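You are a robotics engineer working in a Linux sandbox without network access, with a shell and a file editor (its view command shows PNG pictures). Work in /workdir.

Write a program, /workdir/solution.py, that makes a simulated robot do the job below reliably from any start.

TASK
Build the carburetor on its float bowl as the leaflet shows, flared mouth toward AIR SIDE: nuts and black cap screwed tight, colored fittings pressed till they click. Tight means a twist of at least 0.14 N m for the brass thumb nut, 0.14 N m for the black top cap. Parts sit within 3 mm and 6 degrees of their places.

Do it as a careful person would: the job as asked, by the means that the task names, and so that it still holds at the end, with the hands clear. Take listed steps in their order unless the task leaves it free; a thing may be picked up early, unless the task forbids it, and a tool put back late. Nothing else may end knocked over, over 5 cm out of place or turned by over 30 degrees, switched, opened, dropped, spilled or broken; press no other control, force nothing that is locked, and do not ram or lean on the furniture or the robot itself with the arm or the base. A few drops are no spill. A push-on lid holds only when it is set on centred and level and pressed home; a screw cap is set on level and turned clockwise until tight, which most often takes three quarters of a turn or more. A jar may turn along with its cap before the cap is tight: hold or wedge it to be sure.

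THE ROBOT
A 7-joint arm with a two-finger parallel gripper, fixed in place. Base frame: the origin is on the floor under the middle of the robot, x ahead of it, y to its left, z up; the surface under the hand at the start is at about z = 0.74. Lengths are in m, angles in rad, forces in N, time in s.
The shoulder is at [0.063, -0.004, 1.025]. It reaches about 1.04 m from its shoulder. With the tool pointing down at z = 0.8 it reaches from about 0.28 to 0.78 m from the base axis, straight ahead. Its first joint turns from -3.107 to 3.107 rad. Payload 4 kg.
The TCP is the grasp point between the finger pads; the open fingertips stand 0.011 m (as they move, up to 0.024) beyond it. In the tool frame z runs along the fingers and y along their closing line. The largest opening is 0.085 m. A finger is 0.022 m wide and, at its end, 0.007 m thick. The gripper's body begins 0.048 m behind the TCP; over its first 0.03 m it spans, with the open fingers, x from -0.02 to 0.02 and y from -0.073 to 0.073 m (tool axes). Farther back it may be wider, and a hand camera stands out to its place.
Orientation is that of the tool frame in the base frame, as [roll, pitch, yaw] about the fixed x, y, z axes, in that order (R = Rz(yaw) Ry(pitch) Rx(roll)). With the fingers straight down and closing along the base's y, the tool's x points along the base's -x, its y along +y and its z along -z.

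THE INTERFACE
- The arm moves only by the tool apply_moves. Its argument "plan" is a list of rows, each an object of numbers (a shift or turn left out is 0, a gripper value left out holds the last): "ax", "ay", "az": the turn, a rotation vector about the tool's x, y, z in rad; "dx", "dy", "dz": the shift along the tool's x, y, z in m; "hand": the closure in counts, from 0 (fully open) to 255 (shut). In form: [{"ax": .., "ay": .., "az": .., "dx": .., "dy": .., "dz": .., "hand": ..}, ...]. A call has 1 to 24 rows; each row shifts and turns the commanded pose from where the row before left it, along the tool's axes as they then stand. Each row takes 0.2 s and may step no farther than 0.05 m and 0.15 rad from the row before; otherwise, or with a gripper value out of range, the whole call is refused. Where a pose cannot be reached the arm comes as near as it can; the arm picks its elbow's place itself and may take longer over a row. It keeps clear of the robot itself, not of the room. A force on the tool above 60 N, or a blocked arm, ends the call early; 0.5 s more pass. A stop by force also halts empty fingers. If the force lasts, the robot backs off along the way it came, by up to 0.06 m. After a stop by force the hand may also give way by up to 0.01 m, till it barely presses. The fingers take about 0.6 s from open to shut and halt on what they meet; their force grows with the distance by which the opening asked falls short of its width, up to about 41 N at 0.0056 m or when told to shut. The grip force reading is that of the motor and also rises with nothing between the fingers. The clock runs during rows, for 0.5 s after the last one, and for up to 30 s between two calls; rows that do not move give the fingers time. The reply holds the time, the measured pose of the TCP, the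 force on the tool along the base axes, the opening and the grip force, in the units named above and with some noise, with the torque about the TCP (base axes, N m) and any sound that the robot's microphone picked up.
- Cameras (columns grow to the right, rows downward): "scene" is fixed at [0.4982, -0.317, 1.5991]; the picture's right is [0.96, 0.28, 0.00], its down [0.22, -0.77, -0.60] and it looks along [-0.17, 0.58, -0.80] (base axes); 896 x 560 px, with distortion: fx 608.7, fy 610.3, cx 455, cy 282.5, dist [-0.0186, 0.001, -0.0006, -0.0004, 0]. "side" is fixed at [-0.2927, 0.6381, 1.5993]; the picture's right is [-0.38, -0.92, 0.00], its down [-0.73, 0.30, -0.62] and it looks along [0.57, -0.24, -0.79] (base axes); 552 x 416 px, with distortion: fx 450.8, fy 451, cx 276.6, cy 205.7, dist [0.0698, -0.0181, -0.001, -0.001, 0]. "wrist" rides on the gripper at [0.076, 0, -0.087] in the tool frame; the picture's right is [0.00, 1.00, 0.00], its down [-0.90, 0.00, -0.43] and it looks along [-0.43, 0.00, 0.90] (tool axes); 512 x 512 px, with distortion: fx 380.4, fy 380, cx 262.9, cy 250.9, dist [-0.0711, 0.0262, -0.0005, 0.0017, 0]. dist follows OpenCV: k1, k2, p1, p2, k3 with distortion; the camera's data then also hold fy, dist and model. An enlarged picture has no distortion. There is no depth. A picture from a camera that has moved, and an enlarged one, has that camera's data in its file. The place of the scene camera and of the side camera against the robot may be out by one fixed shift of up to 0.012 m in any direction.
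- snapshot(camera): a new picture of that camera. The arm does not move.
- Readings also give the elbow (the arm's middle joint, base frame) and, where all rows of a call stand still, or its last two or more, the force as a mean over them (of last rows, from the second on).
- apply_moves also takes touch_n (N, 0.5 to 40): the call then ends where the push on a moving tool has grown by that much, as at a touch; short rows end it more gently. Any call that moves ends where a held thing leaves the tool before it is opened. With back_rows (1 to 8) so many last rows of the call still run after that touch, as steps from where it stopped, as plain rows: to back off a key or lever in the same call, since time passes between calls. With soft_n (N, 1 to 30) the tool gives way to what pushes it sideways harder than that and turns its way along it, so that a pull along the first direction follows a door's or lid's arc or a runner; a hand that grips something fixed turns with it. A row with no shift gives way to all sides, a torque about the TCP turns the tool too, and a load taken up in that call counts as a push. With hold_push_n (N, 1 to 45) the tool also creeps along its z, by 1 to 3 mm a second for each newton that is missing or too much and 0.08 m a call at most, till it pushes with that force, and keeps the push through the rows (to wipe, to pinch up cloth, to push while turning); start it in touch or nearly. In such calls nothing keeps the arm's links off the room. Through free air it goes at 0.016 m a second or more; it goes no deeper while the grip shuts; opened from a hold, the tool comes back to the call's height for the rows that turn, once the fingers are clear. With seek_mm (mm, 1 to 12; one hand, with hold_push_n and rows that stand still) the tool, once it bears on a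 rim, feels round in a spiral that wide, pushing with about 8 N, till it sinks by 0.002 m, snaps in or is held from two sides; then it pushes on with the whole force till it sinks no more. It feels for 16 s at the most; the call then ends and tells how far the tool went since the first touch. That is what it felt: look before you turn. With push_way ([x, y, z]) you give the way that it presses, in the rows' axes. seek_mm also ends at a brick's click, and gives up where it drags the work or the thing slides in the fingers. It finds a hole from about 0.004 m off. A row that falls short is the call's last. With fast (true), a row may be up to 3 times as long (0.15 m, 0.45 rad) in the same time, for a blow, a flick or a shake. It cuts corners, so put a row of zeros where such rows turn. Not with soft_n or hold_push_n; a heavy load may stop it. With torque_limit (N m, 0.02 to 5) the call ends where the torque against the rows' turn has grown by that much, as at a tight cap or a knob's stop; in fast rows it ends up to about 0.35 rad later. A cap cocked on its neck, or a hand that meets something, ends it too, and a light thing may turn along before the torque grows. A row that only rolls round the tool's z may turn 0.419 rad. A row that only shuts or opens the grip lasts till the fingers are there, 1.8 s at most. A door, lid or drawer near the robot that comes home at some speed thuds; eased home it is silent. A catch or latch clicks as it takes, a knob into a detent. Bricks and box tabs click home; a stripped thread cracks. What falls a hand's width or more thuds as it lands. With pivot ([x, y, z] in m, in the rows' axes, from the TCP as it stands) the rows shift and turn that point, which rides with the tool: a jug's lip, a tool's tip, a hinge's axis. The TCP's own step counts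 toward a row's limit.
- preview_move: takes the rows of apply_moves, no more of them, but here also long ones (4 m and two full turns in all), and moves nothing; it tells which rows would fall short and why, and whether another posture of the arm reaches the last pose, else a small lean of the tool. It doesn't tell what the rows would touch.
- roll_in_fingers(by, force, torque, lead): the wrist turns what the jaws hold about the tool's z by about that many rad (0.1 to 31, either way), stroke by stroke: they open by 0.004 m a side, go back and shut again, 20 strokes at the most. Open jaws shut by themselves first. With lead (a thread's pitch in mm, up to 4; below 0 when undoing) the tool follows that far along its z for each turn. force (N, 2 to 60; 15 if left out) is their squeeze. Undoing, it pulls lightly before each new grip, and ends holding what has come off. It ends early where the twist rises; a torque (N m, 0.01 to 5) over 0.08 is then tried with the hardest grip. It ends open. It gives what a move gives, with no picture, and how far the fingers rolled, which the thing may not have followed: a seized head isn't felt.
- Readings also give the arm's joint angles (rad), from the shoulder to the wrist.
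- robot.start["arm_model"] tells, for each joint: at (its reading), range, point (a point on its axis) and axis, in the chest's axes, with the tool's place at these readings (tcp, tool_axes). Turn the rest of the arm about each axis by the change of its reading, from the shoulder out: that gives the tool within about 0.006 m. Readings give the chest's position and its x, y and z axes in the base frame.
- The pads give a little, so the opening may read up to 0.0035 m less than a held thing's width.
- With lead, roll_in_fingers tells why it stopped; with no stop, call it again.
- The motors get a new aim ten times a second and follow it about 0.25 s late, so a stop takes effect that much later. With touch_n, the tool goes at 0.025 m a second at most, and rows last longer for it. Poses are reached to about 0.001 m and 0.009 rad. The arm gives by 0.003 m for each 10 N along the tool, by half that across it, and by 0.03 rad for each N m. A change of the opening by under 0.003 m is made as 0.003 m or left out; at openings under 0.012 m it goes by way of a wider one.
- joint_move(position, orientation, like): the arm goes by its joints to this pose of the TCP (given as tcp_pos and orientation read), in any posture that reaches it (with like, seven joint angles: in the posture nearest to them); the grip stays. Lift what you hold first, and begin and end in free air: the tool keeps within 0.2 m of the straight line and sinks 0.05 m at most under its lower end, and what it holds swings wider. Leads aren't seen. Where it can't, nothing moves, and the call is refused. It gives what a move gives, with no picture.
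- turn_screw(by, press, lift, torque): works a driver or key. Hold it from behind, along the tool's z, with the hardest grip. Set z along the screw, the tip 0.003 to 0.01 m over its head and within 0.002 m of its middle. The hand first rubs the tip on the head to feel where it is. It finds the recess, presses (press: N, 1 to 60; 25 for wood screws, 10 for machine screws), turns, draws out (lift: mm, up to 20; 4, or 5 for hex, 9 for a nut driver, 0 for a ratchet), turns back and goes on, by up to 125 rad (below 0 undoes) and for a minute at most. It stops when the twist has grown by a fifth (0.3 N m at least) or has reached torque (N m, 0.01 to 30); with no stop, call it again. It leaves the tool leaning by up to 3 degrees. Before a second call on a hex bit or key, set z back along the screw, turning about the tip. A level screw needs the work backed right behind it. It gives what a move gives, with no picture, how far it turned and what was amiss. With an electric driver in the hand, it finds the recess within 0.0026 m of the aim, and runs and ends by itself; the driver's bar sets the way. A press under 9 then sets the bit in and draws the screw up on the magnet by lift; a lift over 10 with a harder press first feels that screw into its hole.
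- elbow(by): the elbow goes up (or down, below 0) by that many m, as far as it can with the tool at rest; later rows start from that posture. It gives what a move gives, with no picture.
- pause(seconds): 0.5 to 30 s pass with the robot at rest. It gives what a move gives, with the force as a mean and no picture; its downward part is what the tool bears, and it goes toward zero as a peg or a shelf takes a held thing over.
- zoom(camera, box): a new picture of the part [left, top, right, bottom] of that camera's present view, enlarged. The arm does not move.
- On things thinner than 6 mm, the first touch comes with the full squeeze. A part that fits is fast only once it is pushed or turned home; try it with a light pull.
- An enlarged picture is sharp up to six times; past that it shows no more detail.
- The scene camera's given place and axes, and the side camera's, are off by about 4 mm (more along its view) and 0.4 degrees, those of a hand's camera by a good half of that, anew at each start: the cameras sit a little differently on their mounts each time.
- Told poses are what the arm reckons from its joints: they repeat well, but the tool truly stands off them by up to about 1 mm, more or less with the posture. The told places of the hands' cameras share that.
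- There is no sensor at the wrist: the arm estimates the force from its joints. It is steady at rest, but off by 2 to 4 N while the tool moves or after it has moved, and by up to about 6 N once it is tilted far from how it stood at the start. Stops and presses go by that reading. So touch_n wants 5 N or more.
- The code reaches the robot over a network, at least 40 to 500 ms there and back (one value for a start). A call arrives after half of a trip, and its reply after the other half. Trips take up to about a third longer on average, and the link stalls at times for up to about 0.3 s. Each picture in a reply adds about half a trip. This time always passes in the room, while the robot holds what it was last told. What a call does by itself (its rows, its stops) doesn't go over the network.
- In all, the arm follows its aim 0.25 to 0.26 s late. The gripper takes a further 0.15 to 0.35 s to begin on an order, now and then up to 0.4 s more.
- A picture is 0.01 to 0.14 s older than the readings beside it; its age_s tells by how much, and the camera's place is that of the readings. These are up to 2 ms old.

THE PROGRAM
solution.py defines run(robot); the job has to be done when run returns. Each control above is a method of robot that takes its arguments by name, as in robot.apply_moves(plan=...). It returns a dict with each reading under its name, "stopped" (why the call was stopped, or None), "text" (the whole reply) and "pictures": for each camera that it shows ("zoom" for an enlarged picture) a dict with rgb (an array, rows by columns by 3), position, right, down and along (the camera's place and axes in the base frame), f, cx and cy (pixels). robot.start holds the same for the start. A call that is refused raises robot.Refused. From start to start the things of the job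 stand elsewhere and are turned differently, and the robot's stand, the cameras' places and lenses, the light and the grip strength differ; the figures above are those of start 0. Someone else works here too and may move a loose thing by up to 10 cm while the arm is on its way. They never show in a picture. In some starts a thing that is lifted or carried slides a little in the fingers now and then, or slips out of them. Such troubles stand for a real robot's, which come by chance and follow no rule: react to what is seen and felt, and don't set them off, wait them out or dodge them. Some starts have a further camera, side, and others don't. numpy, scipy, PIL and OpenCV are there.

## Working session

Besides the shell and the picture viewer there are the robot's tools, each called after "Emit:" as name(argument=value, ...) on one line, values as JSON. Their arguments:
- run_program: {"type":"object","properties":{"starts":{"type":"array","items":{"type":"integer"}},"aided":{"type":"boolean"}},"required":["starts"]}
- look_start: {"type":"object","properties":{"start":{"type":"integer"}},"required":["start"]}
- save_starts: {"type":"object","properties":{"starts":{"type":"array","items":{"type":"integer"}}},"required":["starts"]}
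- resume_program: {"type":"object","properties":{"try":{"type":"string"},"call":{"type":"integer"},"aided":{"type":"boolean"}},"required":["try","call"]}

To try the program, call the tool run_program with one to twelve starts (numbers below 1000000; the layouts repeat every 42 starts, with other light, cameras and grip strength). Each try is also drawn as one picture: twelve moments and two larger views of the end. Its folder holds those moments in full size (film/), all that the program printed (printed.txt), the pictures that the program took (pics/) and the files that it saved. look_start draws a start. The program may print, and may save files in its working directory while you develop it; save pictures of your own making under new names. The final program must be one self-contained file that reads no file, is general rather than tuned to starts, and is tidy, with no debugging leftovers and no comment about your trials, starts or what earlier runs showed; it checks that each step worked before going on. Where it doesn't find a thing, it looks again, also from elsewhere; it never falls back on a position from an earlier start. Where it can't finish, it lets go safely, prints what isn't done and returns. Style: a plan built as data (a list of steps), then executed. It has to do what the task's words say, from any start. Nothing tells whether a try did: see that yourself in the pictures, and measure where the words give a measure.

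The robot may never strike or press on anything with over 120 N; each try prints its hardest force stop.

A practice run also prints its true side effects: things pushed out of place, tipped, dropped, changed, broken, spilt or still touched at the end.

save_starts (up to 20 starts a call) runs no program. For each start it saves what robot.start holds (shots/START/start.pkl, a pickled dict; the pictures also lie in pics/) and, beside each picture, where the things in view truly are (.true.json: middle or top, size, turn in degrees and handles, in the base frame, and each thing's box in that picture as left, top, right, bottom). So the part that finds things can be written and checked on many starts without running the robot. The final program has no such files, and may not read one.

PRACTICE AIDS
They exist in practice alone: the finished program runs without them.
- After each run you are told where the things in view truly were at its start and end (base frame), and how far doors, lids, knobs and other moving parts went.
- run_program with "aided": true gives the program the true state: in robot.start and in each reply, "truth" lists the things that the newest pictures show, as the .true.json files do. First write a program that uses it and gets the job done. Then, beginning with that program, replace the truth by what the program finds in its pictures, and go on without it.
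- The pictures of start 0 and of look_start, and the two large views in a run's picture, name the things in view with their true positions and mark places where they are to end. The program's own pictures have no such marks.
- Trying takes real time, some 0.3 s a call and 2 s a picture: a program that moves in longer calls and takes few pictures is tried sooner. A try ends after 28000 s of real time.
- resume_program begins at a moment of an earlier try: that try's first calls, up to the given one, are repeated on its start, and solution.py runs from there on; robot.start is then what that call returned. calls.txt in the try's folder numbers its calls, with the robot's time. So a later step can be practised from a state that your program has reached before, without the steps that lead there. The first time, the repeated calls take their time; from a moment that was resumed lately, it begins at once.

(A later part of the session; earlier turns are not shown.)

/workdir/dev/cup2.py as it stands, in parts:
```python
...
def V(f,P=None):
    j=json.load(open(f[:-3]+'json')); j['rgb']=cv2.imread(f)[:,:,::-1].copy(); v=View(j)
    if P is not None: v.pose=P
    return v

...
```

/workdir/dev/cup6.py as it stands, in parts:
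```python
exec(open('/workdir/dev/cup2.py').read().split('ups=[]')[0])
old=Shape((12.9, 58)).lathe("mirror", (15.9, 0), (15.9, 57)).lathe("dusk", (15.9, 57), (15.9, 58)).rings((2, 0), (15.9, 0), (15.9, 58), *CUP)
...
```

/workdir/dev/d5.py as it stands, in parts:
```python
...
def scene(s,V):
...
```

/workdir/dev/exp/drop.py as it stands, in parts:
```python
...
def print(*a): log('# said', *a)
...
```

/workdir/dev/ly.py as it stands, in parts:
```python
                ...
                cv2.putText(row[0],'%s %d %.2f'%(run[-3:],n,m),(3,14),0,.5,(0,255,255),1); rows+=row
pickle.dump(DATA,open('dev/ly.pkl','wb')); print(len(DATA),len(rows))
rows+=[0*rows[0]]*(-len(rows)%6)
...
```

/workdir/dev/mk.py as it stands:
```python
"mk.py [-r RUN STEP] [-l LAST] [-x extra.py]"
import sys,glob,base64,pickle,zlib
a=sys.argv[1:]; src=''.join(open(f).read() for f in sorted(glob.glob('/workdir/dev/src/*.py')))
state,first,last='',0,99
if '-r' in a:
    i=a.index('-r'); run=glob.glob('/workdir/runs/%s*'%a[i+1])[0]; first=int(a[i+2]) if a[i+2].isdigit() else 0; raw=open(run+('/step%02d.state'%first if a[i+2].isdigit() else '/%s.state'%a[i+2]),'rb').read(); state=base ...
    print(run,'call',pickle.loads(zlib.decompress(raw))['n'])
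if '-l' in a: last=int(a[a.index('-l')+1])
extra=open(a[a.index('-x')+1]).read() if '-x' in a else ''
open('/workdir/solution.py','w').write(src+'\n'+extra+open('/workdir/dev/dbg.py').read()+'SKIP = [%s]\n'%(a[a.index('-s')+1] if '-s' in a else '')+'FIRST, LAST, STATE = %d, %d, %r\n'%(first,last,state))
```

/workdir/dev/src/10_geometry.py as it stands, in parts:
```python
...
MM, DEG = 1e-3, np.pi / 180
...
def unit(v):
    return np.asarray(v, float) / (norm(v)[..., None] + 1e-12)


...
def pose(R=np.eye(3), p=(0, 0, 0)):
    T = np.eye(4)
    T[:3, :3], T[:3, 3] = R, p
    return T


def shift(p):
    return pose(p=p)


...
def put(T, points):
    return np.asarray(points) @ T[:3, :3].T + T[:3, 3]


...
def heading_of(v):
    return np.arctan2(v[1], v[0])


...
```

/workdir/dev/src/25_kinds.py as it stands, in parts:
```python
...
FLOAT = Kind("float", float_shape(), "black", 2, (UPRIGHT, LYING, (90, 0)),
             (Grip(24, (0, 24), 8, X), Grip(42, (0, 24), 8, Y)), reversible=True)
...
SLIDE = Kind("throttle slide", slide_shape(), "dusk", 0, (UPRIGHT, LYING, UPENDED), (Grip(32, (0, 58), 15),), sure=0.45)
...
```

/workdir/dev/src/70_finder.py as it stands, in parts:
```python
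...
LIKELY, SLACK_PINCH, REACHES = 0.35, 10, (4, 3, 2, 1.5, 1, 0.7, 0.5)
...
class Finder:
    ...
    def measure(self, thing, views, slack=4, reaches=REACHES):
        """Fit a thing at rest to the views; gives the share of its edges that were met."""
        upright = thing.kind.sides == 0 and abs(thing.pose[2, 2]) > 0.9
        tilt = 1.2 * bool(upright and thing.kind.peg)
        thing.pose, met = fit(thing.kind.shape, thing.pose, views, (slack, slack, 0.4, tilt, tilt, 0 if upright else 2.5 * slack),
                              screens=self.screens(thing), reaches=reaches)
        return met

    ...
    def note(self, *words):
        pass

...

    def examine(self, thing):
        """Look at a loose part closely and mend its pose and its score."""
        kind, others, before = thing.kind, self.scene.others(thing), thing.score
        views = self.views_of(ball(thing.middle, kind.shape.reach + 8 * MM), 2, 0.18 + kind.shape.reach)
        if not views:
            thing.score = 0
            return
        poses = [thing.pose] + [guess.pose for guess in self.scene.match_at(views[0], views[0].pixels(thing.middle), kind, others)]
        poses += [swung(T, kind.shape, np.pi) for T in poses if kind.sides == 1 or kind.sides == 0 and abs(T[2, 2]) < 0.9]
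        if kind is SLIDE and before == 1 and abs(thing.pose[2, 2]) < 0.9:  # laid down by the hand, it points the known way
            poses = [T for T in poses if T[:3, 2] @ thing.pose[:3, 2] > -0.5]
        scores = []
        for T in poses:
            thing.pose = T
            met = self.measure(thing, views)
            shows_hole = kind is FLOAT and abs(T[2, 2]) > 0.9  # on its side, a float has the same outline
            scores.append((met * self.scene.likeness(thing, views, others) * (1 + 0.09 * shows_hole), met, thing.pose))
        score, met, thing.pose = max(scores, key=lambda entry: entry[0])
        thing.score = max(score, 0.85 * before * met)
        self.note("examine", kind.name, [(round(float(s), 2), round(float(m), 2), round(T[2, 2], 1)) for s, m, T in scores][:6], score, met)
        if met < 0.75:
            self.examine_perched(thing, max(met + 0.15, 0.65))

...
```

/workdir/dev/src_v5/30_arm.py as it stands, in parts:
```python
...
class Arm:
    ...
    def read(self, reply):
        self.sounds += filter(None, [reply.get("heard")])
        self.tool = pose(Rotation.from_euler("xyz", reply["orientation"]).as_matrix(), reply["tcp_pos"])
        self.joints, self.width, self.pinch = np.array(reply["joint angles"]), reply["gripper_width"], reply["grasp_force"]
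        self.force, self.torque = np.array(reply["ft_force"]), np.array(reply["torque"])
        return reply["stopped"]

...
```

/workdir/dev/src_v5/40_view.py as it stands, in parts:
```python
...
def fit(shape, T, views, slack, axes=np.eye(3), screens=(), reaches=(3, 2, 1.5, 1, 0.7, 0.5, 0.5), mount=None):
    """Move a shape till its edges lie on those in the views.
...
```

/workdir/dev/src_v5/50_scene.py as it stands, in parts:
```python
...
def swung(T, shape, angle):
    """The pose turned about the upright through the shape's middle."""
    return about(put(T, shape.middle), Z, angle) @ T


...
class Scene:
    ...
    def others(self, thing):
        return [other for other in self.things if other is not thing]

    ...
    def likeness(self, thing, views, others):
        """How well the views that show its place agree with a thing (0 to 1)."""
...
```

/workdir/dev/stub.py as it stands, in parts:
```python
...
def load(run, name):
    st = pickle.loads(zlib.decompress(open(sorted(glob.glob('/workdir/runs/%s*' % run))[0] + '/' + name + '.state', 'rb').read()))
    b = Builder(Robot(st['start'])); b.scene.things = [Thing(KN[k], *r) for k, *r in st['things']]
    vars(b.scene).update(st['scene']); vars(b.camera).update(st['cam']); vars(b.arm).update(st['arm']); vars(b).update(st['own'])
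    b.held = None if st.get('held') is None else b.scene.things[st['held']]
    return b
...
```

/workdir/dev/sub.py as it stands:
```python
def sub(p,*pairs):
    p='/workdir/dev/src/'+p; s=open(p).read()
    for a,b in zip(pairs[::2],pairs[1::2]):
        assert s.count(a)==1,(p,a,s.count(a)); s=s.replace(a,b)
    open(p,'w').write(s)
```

View /workdir/dev/a.png

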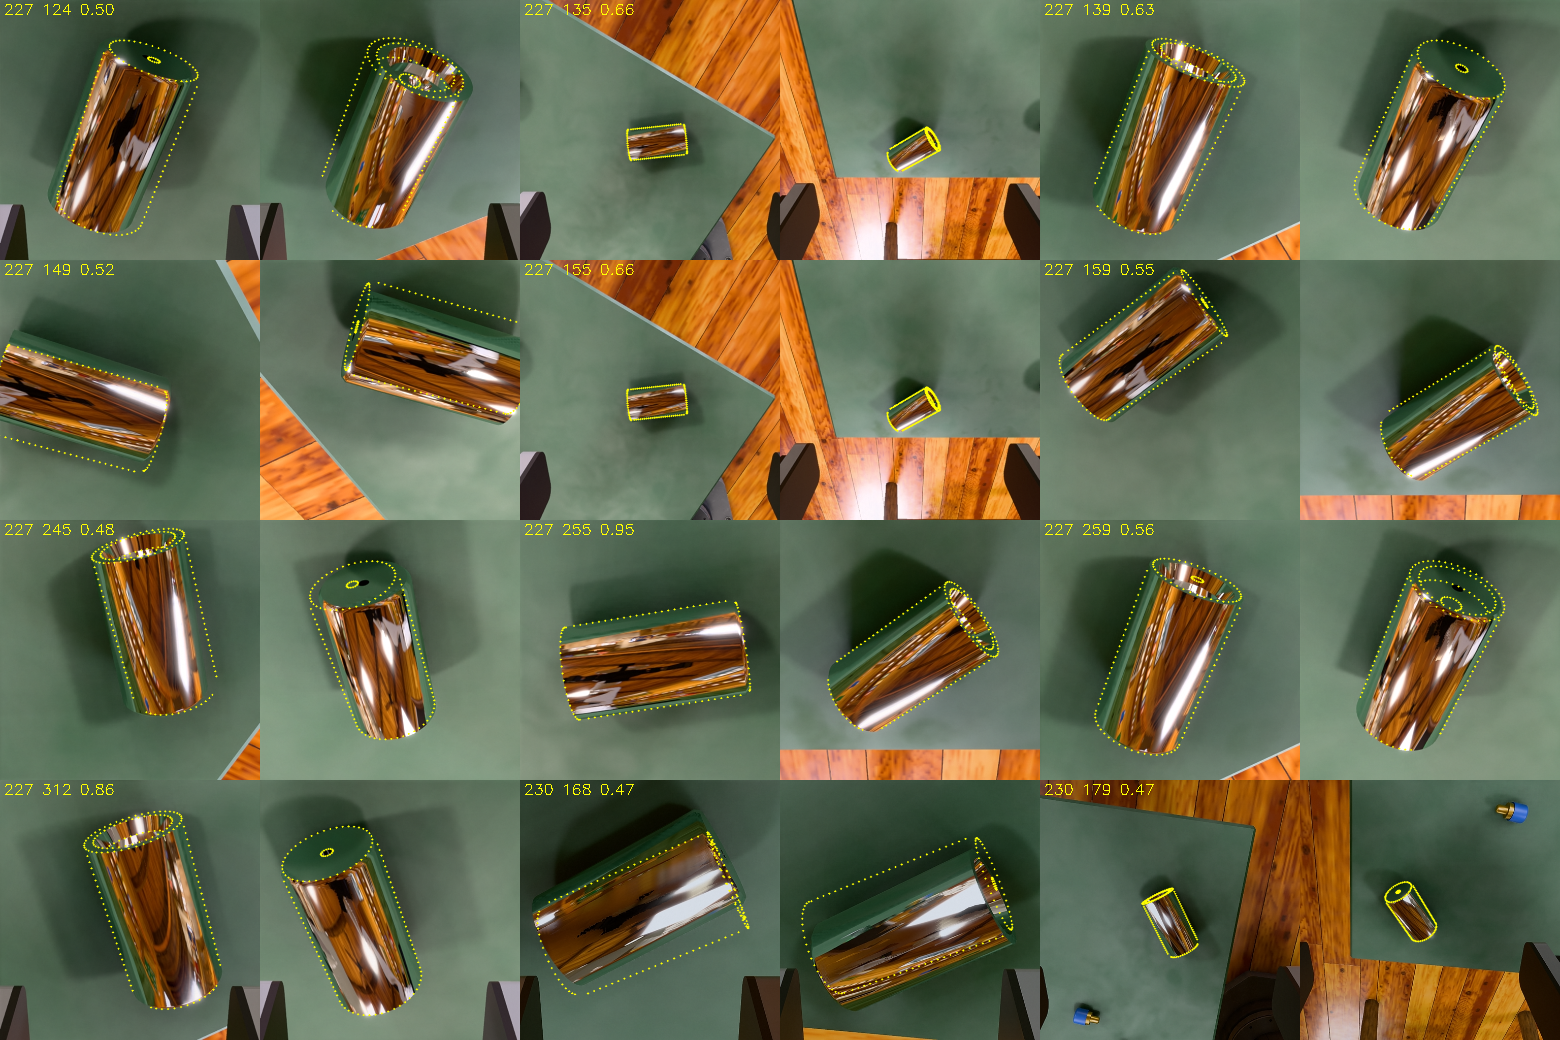

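```bash
cd /workdir; cat > dev/ly2.py <<'E'
exec(open('/workdir/dev/cup2.py').read().split('ups=[]')[0])
import time
S=SLIDE.shape
for run,n,vs,g in pickle.load(open('dev/ly.pkl','rb')):
    views=[V(*x) for x in vs]
    if views[0].focal<600: continue
    T0,T,m=max(g,key=lambda e:e[2]); res=[]; t=time.time()
    side=unit(np.cross(Z,T[:3,2]))
    for aside,turn,flip in product(range(-6,7,2),(-4,0,4),(0,180)):
        P,q=fit(S,shift(aside*MM*side)@swung(T,S,(turn+flip)*DEG),views,(4,4,.4,0,0,10),reaches=(1.5,1,1,.7,.5))
        res.append((q,aside,turn,flip,P))
    q,aside,turn,flip,P=max(res,key=lambda e:e[0])
    other=max(e[0] for e in res if e[3]!=flip); noturn=max(e[0] for e in res if e[2]==0); coarse=max(e[0] for e in res if e[2]==0 and e[1]%4==2 or e[1]==0 and e[2]==0)
    print(run,n,'%.2f -> %.2f (other end %.2f, no turn %.2f, coarse %.2f)'%(m,q,other,noturn,coarse),aside,turn,flip,put(P,S.middle)*1000,'%.0f'%(heading_of(P[:3,2])/DEG),'%.1fs'%(time.time()-t))
E
python3 dev/ly2.py
```

```text
067_start227 124 0.50 -> 0.83 (other end 0.56, no turn 0.83, coarse 0.83) -2 0 0 [ 362.1  -522.82  754.73] 41 0.6s
067_start227 139 0.63 -> 0.90 (other end 0.46, no turn 0.68, coarse 0.68) 0 4 0 [ 362.24 -523.14  755.09] 40 0.6s
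067_start227 149 0.52 -> 0.94 (other end 0.80, no turn 0.92, coarse 0.68) -4 -4 0 [ 362.44 -523.01  755.17] 40 0.5s
067_start227 159 0.55 -> 0.85 (other end 0.75, no turn 0.68, coarse 0.68) 0 4 0 [ 362.47 -522.9   754.53] 40 0.5s
067_start227 245 0.48 -> 0.83 (other end 0.48, no turn 0.61, coarse 0.57) 2 -4 0 [ 362.22 -523.06  755.06] 40 0.6s
067_start227 255 0.95 -> 0.95 (other end 0.82, no turn 0.95, coarse 0.95) 0 0 0 [ 362.07 -522.99  754.99] 40 0.5s
067_start227 259 0.56 -> 0.91 (other end 0.64, no turn 0.91, coarse 0.91) 0 0 180 [ 362.17 -523.03  754.94] 40 0.7s
067_start227 312 0.86 -> 0.86 (other end 0.48, no turn 0.86, coarse 0.86) 0 0 0 [ 370.35 -522.64  755.75] 76 0.7s
067_start230 130 0.87 -> 0.91 (other end 0.69, no turn 0.91, coarse 0.91) 0 0 0 [679.47 -80.81 753.87] 132 0.7s
067_start230 134 0.86 -> 0.88 (other end 0.83, no turn 0.86, coarse 0.86) 0 -4 0 [679.07 -80.76 753.63] 132 0.5s
067_start230 138 0.72 -> 0.82 (other end 0.74, no turn 0.82, coarse 0.82) 0 0 180 [679.18 -80.72 752.82] 132 0.5s
067_start230 168 0.47 -> 0.69 (other end 0.59, no turn 0.51, coarse 0.51) 6 4 0 [678.72 -87.45 754.09] 173 0.7s
067_start230 179 0.47 -> 0.84 (other end 0.59, no turn 0.71, coarse 0.71) 0 4 0 [677.2  -87.46 753.7 ] -7 0.5s
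067_start230 183 0.78 -> 0.78 (other end 0.70, no turn 0.78, coarse 0.78) 0 0 0 [677.11 -87.43 754.28] -7 0.6s
067_start230 205 0.85 -> 0.86 (other end 0.69, no turn 0.86, coarse 0.86) 0 0 0 [680.66 -80.62 754.11] 173 0.7s
067_start222 124 0.86 -> 0.86 (other end 0.58, no turn 0.86, coarse 0.86) 0 0 0 [ 659.99 -100.95  755.36] -110 0.7s
067_start222 128 0.76 -> 0.74 (other end 0.43, no turn 0.74, coarse 0.74) 0 0 0 [ 660.24 -101.09  755.08] -110 0.7s
067_start222 132 0.57 -> 0.78 (other end 0.59, no turn 0.78, coarse 0.78) 0 0 180 [ 659.9  -101.07  755.21] -110 0.6s
067_start222 187 0.76 -> 0.75 (other end 0.42, no turn 0.75, coarse 0.75) 0 0 0 [ 646.05 -116.8   755.02] 123 0.6s
067_start229 123 0.87 -> 0.86 (other end 0.65, no turn 0.86, coarse 0.86) 0 0 0 [ 298.19 -541.65  754.86] 114 0.6s
067_start229 127 0.90 -> 0.90 (other end 0.72, no turn 0.90, coarse 0.90) 0 0 0 [ 298.   -541.7   755.01] 114 0.6s
067_start229 131 0.74 -> 0.77 (other end 0.75, no turn 0.77, coarse 0.77) 0 0 180 [ 297.37 -541.91  753.39] 114 0.5s
067_start229 145 0.83 -> 0.85 (other end 0.57, no turn 0.85, coarse 0.85) 0 0 0 [ 297.92 -541.59  755.01] 114 0.7s
067_start220 121 0.68 -> 0.87 (other end 0.66, no turn 0.87, coarse 0.87) 0 0 0 [658.91 -99.09 755.71] -109 0.8s
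067_start220 136 0.91 -> 0.91 (other end 0.60, no turn 0.91, coarse 0.91) 0 0 0 [658.78 -98.86 755.45] -110 0.7s
067_start220 140 0.92 -> 0.92 (other end 0.61, no turn 0.92, coarse 0.92) 0 0 0 [658.83 -98.63 755.43] -110 0.7s
067_start220 144 0.58 -> 0.63 (other end 0.60, no turn 0.63, coarse 0.63) 0 0 180 [658.38 -98.95 755.14] -110 0.7s
067_start220 201 0.85 -> 0.84 (other end 0.49, no turn 0.84, coarse 0.84) 0 0 0 [660.79 -99.75 755.9 ] 126 0.7s
```

```bash
cd /workdir; python3 - <<'E'
import sys; sys.path.insert(0,'dev')
from sub import sub
sub('70_finder.py','''        if kind is SLIDE and before == 1 and abs(thing.pose[2, 2]) < 0.9:  # laid down by the hand, it points the known way
            poses = [T for T in poses if T[:3, 2] @ thing.pose[:3, 2] > -0.5]
        scores = []
        for T in poses:
            thing.pose = T
            met = self.measure(thing, views)
            shows_hole = kind is FLOAT and abs(T[2, 2]) > 0.9  # on its side, a float has the same outline
            scores.append((met * self.scene.likeness(thing, views, others) * (1 + 0.09 * shows_hole), met, thing.pose))
        score, met, thing.pose = max(scores, key=lambda entry: entry[0])
        thing.score = max(score, 0.85 * before * met)
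        self.note("examine", kind.name, [(round(float(s), 2), round(float(m), 2), round(T[2, 2], 1)) for s, m, T in scores][:6], score, met)
''','''        score, met, T = self.best_fit(thing, poses, views, REACHES)
        if kind is SLIDE and abs(T[2, 2]) < 0.5:  # lying, it mirrors edges that draw the fit off its outline
            poses = [shift(aside * MM * np.cross(Z, T[:3, 2])) @ swung(T, kind.shape, turn * DEG)
                     for aside, turn in product(range(-6, 7, 2), (-4, 0, 4, 176, 180, 184))]
            score, met, T = self.best_fit(thing, poses, views, REACHES[3:])
        thing.pose, thing.score = T, max(score, 0.85 * before * met)
''','''    def examine(self, thing):
''','''    def best_fit(self, thing, poses, views, reaches):
        """Fit a thing from each of the poses; gives the best score with its share of edges met and its pose."""
        fits = []
        for T in poses:
            thing.pose = T
            met = self.measure(thing, views, reaches=reaches)
            shows_hole = thing.kind is FLOAT and abs(T[2, 2]) > 0.9  # on its side, a float has the same outline
            fits.append((met * self.scene.likeness(thing, views, self.scene.others(thing)) * (1 + 0.09 * shows_hole), met, thing.pose))
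        self.note("examine", thing.kind.name, sorted([(round(float(s), 2), round(float(m), 2), round(T[2, 2], 1)) for s, m, T in fits])[::-1][:5])
        return max(fits, key=lambda entry: entry[0])

    def examine(self, thing):
''')
E
sed -n '/def best_fit/,/def examine_perched/p' dev/src/70_finder.py; cat dev/x_ledge.py | head -50; sed -n '/== 9/,$p' runs/067_start209/log.txt | cut -c1-170 | head -30
```

```text
    def best_fit(self, thing, poses, views, reaches):
        """Fit a thing from each of the poses; gives the best score with its share of edges met and its pose."""
        fits = []
        for T in poses:
            thing.pose = T
            met = self.measure(thing, views, reaches=reaches)
            shows_hole = thing.kind is FLOAT and abs(T[2, 2]) > 0.9  # on its side, a float has the same outline
            fits.append((met * self.scene.likeness(thing, views, self.scene.others(thing)) * (1 + 0.09 * shows_hole), met, thing.pose))
        self.note("examine", thing.kind.name, sorted([(round(float(s), 2), round(float(m), 2), round(T[2, 2], 1)) for s, m, T in fits])[::-1][:5])
        return max(fits, key=lambda entry: entry[0])

    def examine(self, thing):
        """Look at a loose part closely and mend its pose and its score."""
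        kind, others, before = thing.kind, self.scene.others(thing), thing.score
        views = self.views_of(ball(thing.middle, kind.shape.reach + 8 * MM), 2, 0.18 + kind.shape.reach)
        if not views:
            thing.score = 0
            return
        poses = [thing.pose] + [guess.pose for guess in self.scene.match_at(views[0], views[0].pixels(thing.middle), kind, others)]
        poses += [swung(T, kind.shape, np.pi) for T in poses if kind.sides == 1 or kind.sides == 0 and abs(T[2, 2]) < 0.9]
        score, met, T = self.best_fit(thing, poses, views, REACHES)
        if kind is SLIDE and abs(T[2, 2]) < 0.5:  # lying, it mirrors edges that draw the fit off its outline
            poses = [shift(aside * MM * np.cross(Z, T[:3, 2])) @ swung(T, kind.shape, turn * DEG)
                     for aside, turn in product(range(-6, 7, 2), (-4, 0, 4, 176, 180, 184))]
            score, met, T = self.best_fit(thing, poses, views, REACHES[3:])
        thing.pose, thing.score = T, max(score, 0.85 * before * met)
        if met < 0.75:
            self.examine_perched(thing, max(met + 0.15, 0.65))

    def examine_perched(self, thing, needed):
def experiment(self):
    self.arm.read(TAP.r.start); self.arm.aim = self.arm.tool; self.arm.opening = 8 * MM
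    t = self.scene.the(CHOKE); t.score = 0; t.pose = shift(self.arm.tool[:3, 3] - t.middle) @ t.pose
    self.scene.fallen.add(CHOKE); self.free_hand(); _do(self, PLAN[7])
== 9 slide in the tower call 89 cpu 70 wall 397
  90 joint {} z=136.4 F=[-2.1  0.   1.4] tz=0.030 w=47.6 g=0  
  92 joint {} z=130.4 F=[-2.5  0.6  1.7] tz=0.070 w=47.6 g=0  
# examine throttle slide [(0.51, 0.56, -1.0), (0.77, 0.82, 1.0), (0.01, 0.03, 0.0), (0.48, 0.52, -1.0), (0.01, 0.04, 0.0)] 0.77 0.82
  94 apply {'n': 1, 'hand': 126} z=130.4 F=[-2.4  0.5  1.8] tz=0.060 w=43.5 g=0  
  95 joint {} z=184.1 F=[-2.3  1.1 -0.2] tz=-0.110 w=43.5 g=0  
  96 joint {} z=179.7 F=[-2.6 -0.7  1.1] tz=-0.660 w=43.5 g=0  
  97 joint {} z=66.5 F=[-1.4 -0.8  1.9] tz=-0.320 w=43.5 g=0  
# confirm 0.84 [ 0.2 -0.6 -0. ]
  99 apply {'n': 2} z=54.2 F=[-1.1 -2.9  0.7] tz=-0.350 w=43.5 g=0  
  100 apply {'touch_n': 6, 'n': 13} z=34.8 F=[-2.9 -2.4  0.2] tz=-0.710 w=43.5 g=0  
# confirm 0.88 [-0.1  0.3  0. ]
# off [-0.4 -0.1  0.2]
  102 apply {'n': 1, 'hand': 183} z=35.0 F=[-2.9 -2.3  0.1] tz=-0.700 w=31.6 g=28  
  103 apply {'n': 2} z=44.1 F=[-2.4 -2.5 -1.1] tz=-0.670 w=31.6 g=28  
  104 apply {'n': 6} z=61.5 F=[-3.3 -1.4 -0.9] tz=-0.670 w=31.6 g=28  
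# hold 0.88 [ 0.3  0.1 -0.1  0.2  0.3  0.3]
#   err [ 1.3 -0.2 -0.4] tilt 0/0 
  106 apply {'n': 4} z=132.3 F=[-3.6 -1.3 -1.4] tz=-0.720 w=31.6 g=28  
  107 joint {} z=48.8 F=[-2.3 -2.   1.4] tz=-0.370 w=31.6 g=27  
# hold 0.90 [ 0.3  0.  -0.1  0.2  0.3  0.3]
#   err [ 0.7 -0.1 -0. ] tilt 0/0 
  109 apply {'n': 3} z=38.1 F=[-2.4 -2.8  1.5] tz=-0.340 w=31.6 g=28  
# hold 0.86 [ 0.1  0.1 -0.   0.1  0.   0.2]
#   err [ 0.5 -0.9  0.1] tilt 1/0 
  111 apply {'n': 1} z=37.2 F=[-2.9 -2.7  1.8] tz=-0.430 w=31.6 g=27  
  112 apply {'touch_n': 6, 'n': 3} z=35.0 F=[-4.8 -3.3  6. ] tz=-0.450 w=31.6 g=28  
# over 0.69
  113 apply {'n': 1, 'hand': 136} z=35.0 F=[-3.4 -2.8  2.7] tz=-0.440 w=40.5 g=0  
  114 apply {'n': 6} z=55.8 F=[-3.2 -0.9  1.5] tz=-0.630 w=40.5 g=0  
```

```bash
cd /workdir; for f in runs/0[3-6]*/printed.txt; do if grep -q slipped $f; then echo "$(basename $(dirname $f)) $(grep slipped $f | sed 's/.*: the //; s/ slipped.*//' | tr '\n' ',') $(grep -c '^Done' $f) $(grep Stopped $f | cut -c1-70)"; fi; done; sed -n 1,200p dev/drops.py | head -60; ls dev/exp
```

```text
031_start28 thumb nut, 5 Stopped: the thumb nut was not found. Not done: second thumb nut; whit
040_start57 thumb nut, 14 
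041_start53 thumb nut, 6 
042_start104 thumb nut, 14 
043_start33 thumb nut, 14 
043_start36 thumb nut, 8 Stopped: the yellow vent cap was not found. Not done: yellow vent in t
043_start40 thumb nut, 14 
046_start126 throttle slide, 14 
049_start145 gasket, 2 Stopped: there is no room to take the gasket. Not done: gasket over th
049_start152 thumb nut, 14 
053_start164 thumb nut, 14 
053_start166 thumb nut,thumb nut, 14 
056_start174 float,throttle slide, 14 
057_start190 thumb nut, 14 
057_start191 thumb nut, 14 
058_start198 thumb nut, 14 
058_start201 gasket,gasket,gasket,gasket,gasket,gasket,gasket,gasket, 2 Stopped: the gasket could not be mounted. Not done: gasket over the st
062_start215 blue choke plunger, 7 Stopped: the blue choke plunger was not found. Not done: blue choke in
063_start215 blue choke plunger, 8 
066_start220 throttle slide,black top cap, 14 
066_start222 throttle slide, 9 Stopped: the throttle slide was not found. Not done: slide in the towe
import re,glob,sys
"one line per drop"
for d in sorted(glob.glob('/workdir/runs/%s*'%sys.argv[1]),key=lambda d:int(d.split('start')[1])):
    txt=open(d+'/log.txt').read()
    for blk in re.split(r'^== ',txt,flags=re.M)[1:]:
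        m=re.search(r'# DROP (.*) f (\S+) height (\d+) at \[(.*)\]',blk)
        if not m: continue
        land=re.findall(r'# landed .*? \[(.*?)\] from drop (\S+) z \[(.*?)\] tilt (\S+)',blk); land=min(land,key=lambda l:float(l[1])) if land else ('?',)*4
        after=blk[m.end():]; res=re.findall(r'# RESULT (\w+)',txt[txt.index(blk):])[:1]; tr=re.findall(r'# trouble (.*)',after)[1:]
        n=re.findall(r'^  (\d+) ',after,re.M); fail=re.findall(r'# RESULT FAILED .*? the (?:.*? the )?(.*)',after)
        if len(sys.argv)>2 and res==['ok'] and len(tr)<int(sys.argv[2]): continue
        print(d.split('start')[1],blk.split()[0],m[1].split()[-1],'f',m[2],'h',m[3],'-> [%s] d%s z[%s] t%s'%(' '.join(land[0].replace('.','').split()),*land[1:]),'calls',n and (n[0],int(n[-1])-int(n[0])),*res,'|',';'.join(t.split()[-2]+' '+t.split()[-1] for t in tr)[:70],*[f[-25:] for f in fail])
data1.py
drop.py
grip1.py
model1.py
model2.py
mv1.py
nut1.py
nut10.py
nut11.py
nut12.py
nut13.py
nut2.py
nut3.py
nut4.py
nut5.py
nut6.py
nut7.py
nut8.py
nut9.py
rel1.py
sq1.py
step1.py
step2.py
```

```bash
cd /workdir; cat dev/exp/drop.py
```

```text
# ---- drop experiment: every part is dropped once somewhere on its way
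_travel, _do0, _inspect, _screw = Builder.travel, Builder.do, Builder.inspect, Builder.screw
DROP = dict(due=False, step=None)
def print(*a): log('# said', *a)
def truth_of(self, part, word):
    self.robot.snapshot(camera='scene'); B = self.scene.the(BOWL).pose
    for t in TAP.truth:
        if t['name'].split()[-1] == part.kind.name.split()[-1] and t['name'].split()[-2:] != (['top', 'cap'] if part.kind is VENT else ['vent', 'cap']):
            log('#', word, t['name'], np.round(put(inv(B), t['centre'])[:2] / MM), 'from drop', np.round(norm((t['centre'] - DROP['at'])[:2]) / MM), 'z', [round((z - .74) * 1000) for z in t['foot_top_z']], 'tilt', t['tilt'])
def travel(self, goal):
    if not (self.held and DROP['due']): return _travel(self, goal)
    DROP['due'] -= 1; rng = np.random.default_rng(int(abs(TAP.start['pictures']['scene']['position'][0]) * 1e7) + DROP['step'] + 100 * DROP['due'])
    arm, part = self.arm, self.held
    way = self.planner.route(goal, self.hand(), part, self.hold); f = rng.uniform(*DROP_RANGE); asked = arm.opening
    legs = [len(arm.swing(way[:k + 1])) for k in range(len(way))]; path = arm.swing(way); i = min(int(max(f, 0) * len(path)), len(path) - 1)
    for T, n in zip(way, legs):
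        if n <= i: arm.go(T)
    if f > 0: arm.go(path[i])
    ahead = path[min(i + 2, len(path) - 1)][:3, 3] - arm.aim[:3, 3]; d = arm.aim[:3, :3].T @ (unit(ahead * (1, 1, 0) + 1e-9) * min(norm(ahead), rng.uniform(0, .02))) * (f > 0)
    rows = [dict(dx=d[0], dy=d[1], dz=d[2], hand=round(255 * (1 - min(self.grip + 6 * MM, WIDEST) / WIDEST)))] * 3
    DROP['at'] = put(arm.tool @ inv(self.hold), part.kind.shape.middle)
    arm.read(self.robot.apply_moves(plan=[{k: float(v) if k != 'hand' else v for k, v in r.items()} for r in rows])); arm.aim = arm.tool; arm.jaws(asked); self.robot.pause(seconds=2)
    log('# DROP', part.kind.name, 'f %.2f' % f, 'height %.0f' % ((DROP['at'][2] - .74) / MM), 'at', np.round(put(inv(self.scene.the(BOWL).pose), DROP['at'])[:2] / MM)); truth_of(self, part, 'landed'); save(self, 'drop%d' % TAP.n)
    self.moved('the held thing left the tool')
def do(self, step):
    n = PLAN.index(step); DROP.update(due=DROP_STEPS.get(n, 0), step=n)
    try: _do0(self, step); log('# RESULT ok', step.name)
    except Trouble as t:
        log('# RESULT FAILED', step.name, t); self.free_hand()
        if step.kind in (BODY, CAP): raise
def screw(self, seat, pitch): return True if self.held.kind is NUT else _screw(self, seat, pitch)
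def inspect(self, part, seat, count): return np.zeros(3) if part.kind is NUT else _inspect(self, part, seat, count)
Builder.travel, Builder.do, Builder.inspect, Builder.screw = travel, do, inspect, screw
DROP_RANGE, DROP_STEPS = (0.0, 0.9), {2: 4, 4: 2, 5: 2}
```

```bash
cd /workdir; sed -i 's/^DROP_RANGE, DROP_STEPS = .*/DROP_RANGE, DROP_STEPS = (0.0, 0.8), {7: 1, 8: 1, 9: 3, 10: 1, 11: 1, 12: 1, 13: 1}/' dev/exp/drop.py; sed -i 's/^def screw(self, seat, pitch): .*/def screw(self, seat, pitch): return True/; s/^def inspect(self, part, seat, count): return np.zeros(3) if part.kind is NUT/def inspect(self, part, seat, count): return np.zeros(3) if part.kind in (NUT, CAP, BOOT)/' dev/exp/drop.py; python3 dev/mk.py -l 12 -s 0,1,4,5,6 -x dev/exp/drop.py; python3 -c "import ast;ast.parse(open('solution.py').read())"
```

```text
(no output)
```

Emit:
run_program(starts=[222,227,230,229,209,215], aided=true)

```text
start 222: the program ran to its end; ended at 556 s after 237 calls; force stops 0; side effects: carb choke on the floor; picture: runs/068_start222/film.png
truly, at the start (base frame, m): black float middle [0.314, 0.279, 0.752], turned -18.0 degrees; black float middle [0.276, 0.357, 0.752], turned 87.0 degrees; green bowl gasket middle [0.177, 0.431, 0.755], turned -45.0 degrees; carburetor body middle [0.383, 0.473, 0.779], turned -136.0 degrees; throttle slide middle [0.514, 0.077, 0.769], turned 93.0 degrees; brass jet needle middle [0.659, 0.191, 0.778], turned -45.0 degrees; slide spring middle [0.683, 0.103, 0.752], turned -142.0 degrees; brass thumb nut middle [0.439, 0.405, 0.751], turned -88.0 degrees; brass thumb nut middle [0.448, 0.262, 0.751], turned -112.0 degrees; black top cap middle [0.588, 0.018, 0.758], turned -41.0 degrees; red cable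 boot middle [0.601, 0.373, 0.748], turned 169.0 degrees; blue choke plunger middle [0.836, -0.011, 0.748], turned -24.0 degrees; yellow vent cap middle [0.742, 0.106, 0.773], turned -45.0 degrees; white fuel inlet middle [0.785, 0.064, 0.779], turned -45.0 degrees
truly, at the end (base frame, m):

start 227: the program ran to its end; ended at 1652 s after 709 calls; force stops 0; side effects: none; picture: runs/068_start227/film.png
truly, at the start (base frame, m): black float middle [0.434, -0.02, 0.752], turned 67.0 degrees; black float middle [0.552, 0.111, 0.752], turned -10.0 degrees; green bowl gasket middle [0.38, 0.28, 0.755], turned -90.0 degrees; carburetor body middle [0.556, 0.241, 0.779], turned -120.0 degrees; throttle slide middle [0.626, -0.273, 0.769], turned -56.0 degrees; brass jet needle middle [0.551, -0.231, 0.778], turned -90.0 degrees; slide spring middle [0.363, 0.102, 0.752], turned -7.0 degrees; brass thumb nut middle [0.295, 0.322, 0.751], turned 85.0 degrees; brass thumb nut middle [0.505, 0.397, 0.751], turned -136.0 degrees; black top cap middle [0.54, -0.49, 0.758], turned 26.0 degrees; red cable boot middle [0.323, -0.079, 0.748], turned -149.0 degrees; blue choke plunger middle [0.635, -0.38, 0.748], turned -116.0 degrees; yellow vent cap middle [0.55, -0.35, 0.773], turned -90.0 degrees; white fuel inlet middle [0.55, -0.41, 0.779], turned -90.0 degrees
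truly, at the end (base frame, m): black float middle [0.434, -0.02, 0.752], turned 67.0 degrees; black float middle [0.552, 0.111, 0.752], turned -10.0 degrees; green bowl gasket middle [0.551, -0.065, 0.793], turned 90.0 degrees; carburetor body middle [0.549, -0.065, 0.834], turned -90.0 degrees; throttle slide middle [0.551, -0.065, 0.836], turned -80.0 degrees; brass jet needle middle [0.551, -0.066, 0.838], turned 9.0 degrees; slide spring middle [0.552, -0.065, 0.872], turned -51.0 degrees; brass thumb nut middle [0.295, 0.322, 0.751], turned 85.0 degrees; brass thumb nut middle [0.505, 0.397, 0.751], turned -136.0 degrees; black top cap middle [-0.016, -0.219, 0.063], turned -18.0 degrees; red cable boot middle [0.318, -0.073, 0.748], turned 128.0 degrees; blue choke plunger middle [0.852, -0.34, 0.751], turned -177.0 degrees; yellow vent cap middle [0.513, -0.065, 0.859], turned 6.0 degrees; white fuel inlet middle [0.55, -0.41, 0.779], turned -90.0 degrees

start 230: the program ran to its end; ended at 1543 s after 654 calls; force stops 0; side effects: none; picture: runs/068_start230/film.png
truly, at the start (base frame, m): black float middle [0.541, 0.157, 0.752], turned -88.0 degrees; black float middle [0.386, 0.61, 0.752], turned -84.0 degrees; green bowl gasket middle [0.177, 0.502, 0.755], turned -45.0 degrees; carburetor body middle [0.396, 0.332, 0.779], turned 76.0 degrees; throttle slide middle [0.858, 0.127, 0.769], turned 35.0 degrees; brass jet needle middle [0.659, 0.262, 0.778], turned -45.0 degrees; slide spring middle [0.582, 0.044, 0.752], turned -124.0 degrees; brass thumb nut middle [0.258, 0.676, 0.751], turned -86.0 degrees; brass thumb nut middle [0.509, 0.53, 0.751], turned -178.0 degrees; black top cap middle [0.566, 0.239, 0.758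], turned 90.0 degrees; red cable boot middle [0.479, 0.265, 0.748], turned 29.0 degrees; blue choke plunger middle [0.646, 0.048, 0.748], turned -40.0 degrees; yellow vent cap middle [0.742, 0.177, 0.773], turned -45.0 degrees; white fuel inlet middle [0.785, 0.134, 0.779], turned -45.0 degrees
truly, at the end (base frame, m): black float middle [0.541, 0.157, 0.752], turned -88.0 degrees; black float middle [0.386, 0.61, 0.752], turned -84.0 degrees; green bowl gasket middle [0.541, 0.378, 0.793], turned 135.0 degrees; carburetor body middle [0.539, 0.377, 0.834], turned -45.0 degrees; throttle slide middle [0.541, 0.378, 0.836], turned -139.0 degrees; brass jet needle middle [0.542, 0.379, 0.838], turned 105.0 degrees; slide spring middle [0.542, 0.379, 0.872], turned 100.0 degrees; brass thumb nut middle [0.258, 0.676, 0.751], turned -86.0 degrees; brass thumb nut middle [0.509, 0.53, 0.751], turned -178.0 degrees; black top cap middle [0.541, 0.378, 0.886], turned -113.0 degrees; red cable boot middle [0.487, 0.249, 0.748], turned -61.0 degrees; blue choke plunger middle [0.566, 0.404, 0.859], turned 83.0 degrees; yellow vent cap middle [0.514, 0.352, 0.859], turned 174.0 degrees; white fuel inlet middle [0.785, 0.134, 0.779], turned -45.0 degrees; tip-up leaflet middle [0.867, 0.365, 0.873], turned 135.0 degrees; carburetor leaflet middle [0.612, 0.736, 0.873], turned -46.0 degrees

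start 229: the program ran to its end; ended at 2966 s after 1217 calls; force stops 0; side effects: carb choke on the floor; picture: runs/068_start229/film.png
truly, at the start (base frame, m): black float middle [0.443, -0.049, 0.752], turned 115.0 degrees; black float middle [0.39, 0.052, 0.752], turned -21.0 degrees; green bowl gasket middle [0.383, 0.181, 0.755], turned -87.0 degrees; carburetor body middle [0.556, 0.178, 0.779], turned -26.0 degrees; throttle slide middle [0.343, -0.367, 0.769], turned 169.0 degrees; brass jet needle middle [0.551, -0.33, 0.778], turned -90.0 degrees; slide spring middle [0.453, -0.256, 0.752], turned -159.0 degrees; brass thumb nut middle [0.578, -0.042, 0.751], turned 163.0 degrees; brass thumb nut middle [0.428, -0.159, 0.751], turned -92.0 degrees; black top cap middle [0.428, -0.338, 0.758], turned 122.0 degrees; red cable boot middle [0.398, -0.609, 0.748], turned -127.0 degrees; blue choke plunger middle [0.49, -0.444, 0.748], turned -90.0 degrees; yellow vent cap middle [0.55, -0.45, 0.773], turned -90.0 degrees; white fuel inlet middle [0.55, -0.51, 0.779], turned -90.0 degrees
truly, at the end (base frame, m): black float middle [0.443, -0.049, 0.752], turned 115.0 degrees; black float middle [0.39, 0.052, 0.752], turned -21.0 degrees; green bowl gasket middle [0.55, -0.165, 0.793], turned 90.0 degrees; carburetor body middle [0.548, -0.165, 0.834], turned -90.0 degrees; throttle slide middle [0.551, -0.165, 0.836], turned 40.0 degrees; brass jet needle middle [0.551, -0.165, 0.838], turned 43.0 degrees; slide spring middle [0.55, -0.165, 0.872], turned 130.0 degrees; brass thumb nut middle [0.578, -0.042, 0.751], turned 163.0 degrees; brass thumb nut middle [0.428, -0.159, 0.751], turned -92.0 degrees; black top cap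 middle [0.341, -0.441, 0.758], turned -21.0 degrees; red cable boot middle [0.398, -0.609, 0.748], turned -127.0 degrees; blue choke plunger middle [0.439, -0.07, 0.008], turned 106.0 degrees; yellow vent cap middle [0.512, -0.165, 0.859], turned -103.0 degrees; white fuel inlet middle [0.55, -0.51, 0.779], turned -90.0 degrees; tip-up leaflet middle [0.793, -0.403, 0.873], turned 87.0 degrees

start 209: the program ran to its end; ended at 4078 s after 1614 calls; force stops 0; side effects: carb slide on the floor; picture: runs/068_start209/film.png
truly, at the start (base frame, m): black float middle [0.464, 0.191, 0.752], turned 37.0 degrees; black float middle [0.271, 0.345, 0.752], turned 177.0 degrees; green bowl gasket middle [0.177, 0.502, 0.755], turned -45.0 degrees; carburetor body middle [0.396, 0.541, 0.779], turned -39.0 degrees; throttle slide middle [0.553, 0.111, 0.769], turned -13.0 degrees; brass jet needle middle [0.659, 0.262, 0.778], turned -45.0 degrees; slide spring middle [0.604, 0.253, 0.752], turned 0.0 degrees; brass thumb nut middle [0.306, 0.508, 0.751], turned 128.0 degrees; brass thumb nut middle [0.195, 0.653, 0.751], turned 123.0 degrees; black top cap middle [0.733, 0.267, 0.758], turned 177.0 degrees; red cable boot middle [0.339, 0.242, 0.748], turned -19.0 degrees; blue choke plunger middle [0.441, 0.242, 0.748], turned -143.0 degrees; yellow vent cap middle [0.742, 0.177, 0.773], turned -45.0 degrees; white fuel inlet middle [0.785, 0.134, 0.779], turned -45.0 degrees
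truly, at the end (base frame, m): black float middle [0.446, 0.133, 0.752], turned 40.0 degrees; black float middle [0.271, 0.345, 0.752], turned 177.0 degrees; green bowl gasket middle [0.541, 0.378, 0.793], turned 135.0 degrees; carburetor body middle [0.54, 0.377, 0.834], turned -45.0 degrees; throttle slide middle [0.565, -0.266, 0.029], turned -46.0 degrees; brass jet needle middle [0.544, 0.384, 0.832], turned 159.0 degrees; slide spring middle [0.541, 0.377, 0.86], turned 167.0 degrees; brass thumb nut middle [0.306, 0.508, 0.751], turned 128.0 degrees; brass thumb nut middle [0.195, 0.653, 0.751], turned 123.0 degrees; black top cap middle [0.766, 0.365, 0.767], turned 161.0 degrees; red cable boot middle [0.339, 0.242, 0.748], turned -19.0 degrees; blue choke plunger middle [0.567, 0.404, 0.859], turned -166.0 degrees; yellow vent cap middle [0.515, 0.352, 0.859], turned 91.0 degrees; white fuel inlet middle [0.785, 0.134, 0.779], turned -45.0 degrees

start 215: the program ran to its end; ended at 7249 s after 2715 calls; force stops 0; side effects: none; picture: runs/068_start215/film.png
truly, at the start (base frame, m): black float middle [0.46, -0.085, 0.752], turned -82.0 degrees; black float middle [0.334, -0.007, 0.752], turned -139.0 degrees; green bowl gasket middle [0.38, 0.33, 0.755], turned -90.0 degrees; carburetor body middle [0.483, 0.119, 0.779], turned -169.0 degrees; throttle slide middle [0.362, -0.225, 0.769], turned 15.0 degrees; brass jet needle middle [0.551, -0.181, 0.778], turned -90.0 degrees; slide spring middle [0.44, -0.392, 0.752], turned -54.0 degrees; brass thumb nut middle [0.441, -0.007, 0.751], turned 156.0 degrees; brass thumb nut middle [0.345, 0.154, 0.751], turned -126.0 degrees; black top cap middle [0.525, -0.477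, 0.758], turned 64.0 degrees; red cable boot middle [0.486, -0.139, 0.748], turned 55.0 degrees; blue choke plunger middle [0.623, -0.163, 0.748], turned 175.0 degrees; yellow vent cap middle [0.55, -0.3, 0.773], turned -90.0 degrees; white fuel inlet middle [0.55, -0.36, 0.779], turned -90.0 degrees
truly, at the end (base frame, m): black float middle [0.445, -0.058, 0.752], turned 27.0 degrees; black float middle [0.334, -0.007, 0.752], turned -139.0 degrees; green bowl gasket middle [0.55, -0.016, 0.793], turned 90.0 degrees; carburetor body middle [0.549, -0.015, 0.834], turned -90.0 degrees; throttle slide middle [0.607, 0.277, 0.756], turned -178.0 degrees; brass jet needle middle [0.556, -0.017, 0.832], turned 155.0 degrees; slide spring middle [0.549, -0.015, 0.86], turned -140.0 degrees; brass thumb nut middle [0.435, -0.019, 0.751], turned 55.0 degrees; brass thumb nut middle [0.345, 0.154, 0.751], turned -126.0 degrees; black top cap middle [0.551, -0.015, 0.886], turned -9.0 degrees; red cable boot middle [0.485, -0.138, 0.748], turned 145.0 degrees; blue choke plunger middle [0.486, -0.07, 0.748], turned -161.0 degrees; yellow vent cap middle [0.752, -0.369, 0.75], turned -100.0 degrees; white fuel inlet middle [0.55, -0.36, 0.779], turned -90.0 degrees; carburetor leaflet middle [0.718, 0.23, 0.873], turned -88.0 degrees; tip-up leaflet middle [0.771, -0.255, 0.873], turned 90.0 degrees
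```

```bash
cd /workdir; python3 dev/drops.py 068 | cut -c1-210; tail -n 12 runs/068_start222/log.txt | cut -c1-200; cat runs/068_start222/printed.txt | tail -5
```

```text
209 7 plunger f 0.20 h 107 -> [218 -127] d159.0 z[0, 26] t180 calls ('113', 85) ok | 
209 8 cap f 0.52 h 176 -> [121 1] d14.0 z[0, 25] t0 calls ('220', 43) ok | 
209 9 slide f 0.13 h 141 -> [154 -140] d60.0 z[-5, 37] t90 calls ('284', 222) FAILED | the fingers ottle slide was not found
209 10 needle f 0.07 h 137 -> [194 77] d78.0 z[-6, 13] t85 calls ('527', 465) FAILED | its place jet needle was not found
209 11 spring f 0.44 h 165 -> [140 -48] d9.0 z[-4, 25] t90 calls ('1013', 431) FAILED | its place lide spring was not found
209 12 cap f 0.02 h 75 -> [167 150] d108.0 z[-2, 56] t90 calls ('1466', 126) FAILED |  ack top cap was not found
215 7 plunger f 0.51 h 92 -> [55 -63] d94.0 z[-2, 19] t92 calls ('124', 116) FAILED | choke plunger;choke plunger;choke plunger;choke plunger;choke plunger; nger could not be mounted
215 8 cap f 0.39 h 174 -> [352 205] d254.0 z[0, 21] t83 calls ('261', 1352) FAILED | its place;vent cap;vent cap;vent cap;vent cap;vent cap;vent cap  cap could not be mounted
215 9 slide f 0.09 h 108 -> [184 -196] d13.0 z[-7, 39] t90 calls ('1633', 310) FAILED | the fingers;the fingers ottle slide was not found
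215 10 needle f 0.50 h 190 -> [91 -92] d101.0 z[-6, 13] t85 calls ('1974', 366) FAILED | its place jet needle was not found
215 11 spring f 0.37 h 171 -> [449 -192] d191.0 z[-2, 23] t90 calls ('2363', 269) ok | 
215 12 cap f 0.11 h 99 -> [487 -15] d63.0 z[-10, 58] t90 calls ('2655', 59) ok | 
222 7 plunger f 0.74 h 110 -> [573 -140] d190.0 z[-647, -620] t103 calls ('117', 60) FAILED |  oke plunger was not found
222 8 cap f 0.77 h 177 -> [284 -0] d222.0 z[21, 46] t0 calls ('198', 34) ok | 
227 7 plunger f 0.61 h 76 -> [276 301] d282.0 z[-1, 22] t92 calls ('117', 60) FAILED |  oke plunger was not found
227 8 cap f 0.66 h 175 -> [91 -1] d1.0 z[0, 25] t0 calls ('198', 36) ok | 
227 9 slide f 0.42 h 167 -> [0 -192] d21.0 z[-7, 38] t90 calls ('282', 146) ok | the fingers;the fingers
227 10 needle f 0.28 h 192 -> [149 31] d31.0 z[-5, 11] t85 calls ('450', 80) ok | 
227 11 spring f 0.16 h 120 -> [-286 -205] d120.0 z[0, 24] t0 calls ('552', 29) ok | 
227 12 cap f 0.79 h 178 -> [152 -567] d507.0 z[-707, -646] t152 calls ('603', 105) FAILED |  ack top cap was not found
229 7 plunger f 0.66 h 164 -> [-94 -110] d130.0 z[-743, -720] t92 calls ('121', 60) FAILED |  oke plunger was not found
229 8 cap f 0.15 h 114 -> [253 -34] d10.0 z[0, 25] t0 calls ('203', 67) ok | 
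229 9 slide f 0.05 h 97 -> [158 -187] d28.0 z[-6, 38] t90 calls ('291', 183) ok | the fingers;the fingers
229 10 needle f 0.40 h 181 -> [67 -59] d49.0 z[-6, 35] t64 calls ('497', 330) ok | jet needle;jet needle
229 11 spring f 0.02 h 62 -> [102 -110] d17.0 z[-4, 25] t90 calls ('849', 253) ok | 
229 12 cap f 0.53 h 177 -> [483 -179] d390.0 z[-10, 45] t152 calls ('1130', 83) FAILED | the hand;the hand;the hand;the hand;the hand;the hand;the hand  cap could not be mounted
230 7 plunger f 0.50 h 106 -> [373 -212] d25.0 z[-1, 17] t92 calls ('113', 64) ok | 
230 8 cap f 0.74 h 174 -> [25 -69] d66.0 z[-4, 19] t83 calls ('199', 83) ok | 
230 9 slide f 0.72 h 190 -> [-119 -132] d19.0 z[-1, 33] t90 calls ('308', 111) ok | the fingers;the fingers
230 10 needle f 0.50 h 193 -> [108 -7] d19.0 z[-5, 11] t85 calls ('441', 110) ok | the fingers
230 11 spring f 0.06 h 88 -> [228 -167] d55.0 z[0, 24] t180 calls ('573', 29) ok | 
230 12 cap f 0.01 h 67 -> [125 -63] d22.0 z[0, 35] t0 calls ('624', 30) ok | 
  File "solution.py", line 714, in patch
    rgb = cv2.GaussianBlur(self.rgb, (0, 0), 0.35 / scale) if scale < 0.6 else self.rgb
          ~~~~~~~~~~~~~~~~^^^^^^^^^^^^^^^^^^^^^^^^^^^^^^^^
cv2.error: OpenCV(4.12.0) /io/opencv/modules/imgproc/src/smooth.dispatch.cpp:293: error: (-215:Assertion failed) ksize.width > 0 && ksize.width % 2 == 1 && ksize.height > 0 && ksize.height % 2 == 1 in


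# said f.rgb
          ~~~~~~~~~~~~~~~~^^^^^^^^^^^^^^^^^^^^^^^^^^^^^^^^
cv2.error: OpenCV(4.12.0) /io/opencv/modules/imgproc/src/smooth.dispatch.cpp:293: error: (-215:Assertion failed) ksize.width > 0 && ksize.width % 2 == 1 && ksize.height > 0 && ksize.height % 2 == 1 in


cpu 91 calls 233 wall 701 {'apply_moves': array([ 48., 106.,   0.]), 'joint_move': array([ 91., 302.,   0.]), 'snapshot': array([40., 40., 40.]), 'zoom': array([52., 54., 52.]), 'pause': array([2., 4.
```

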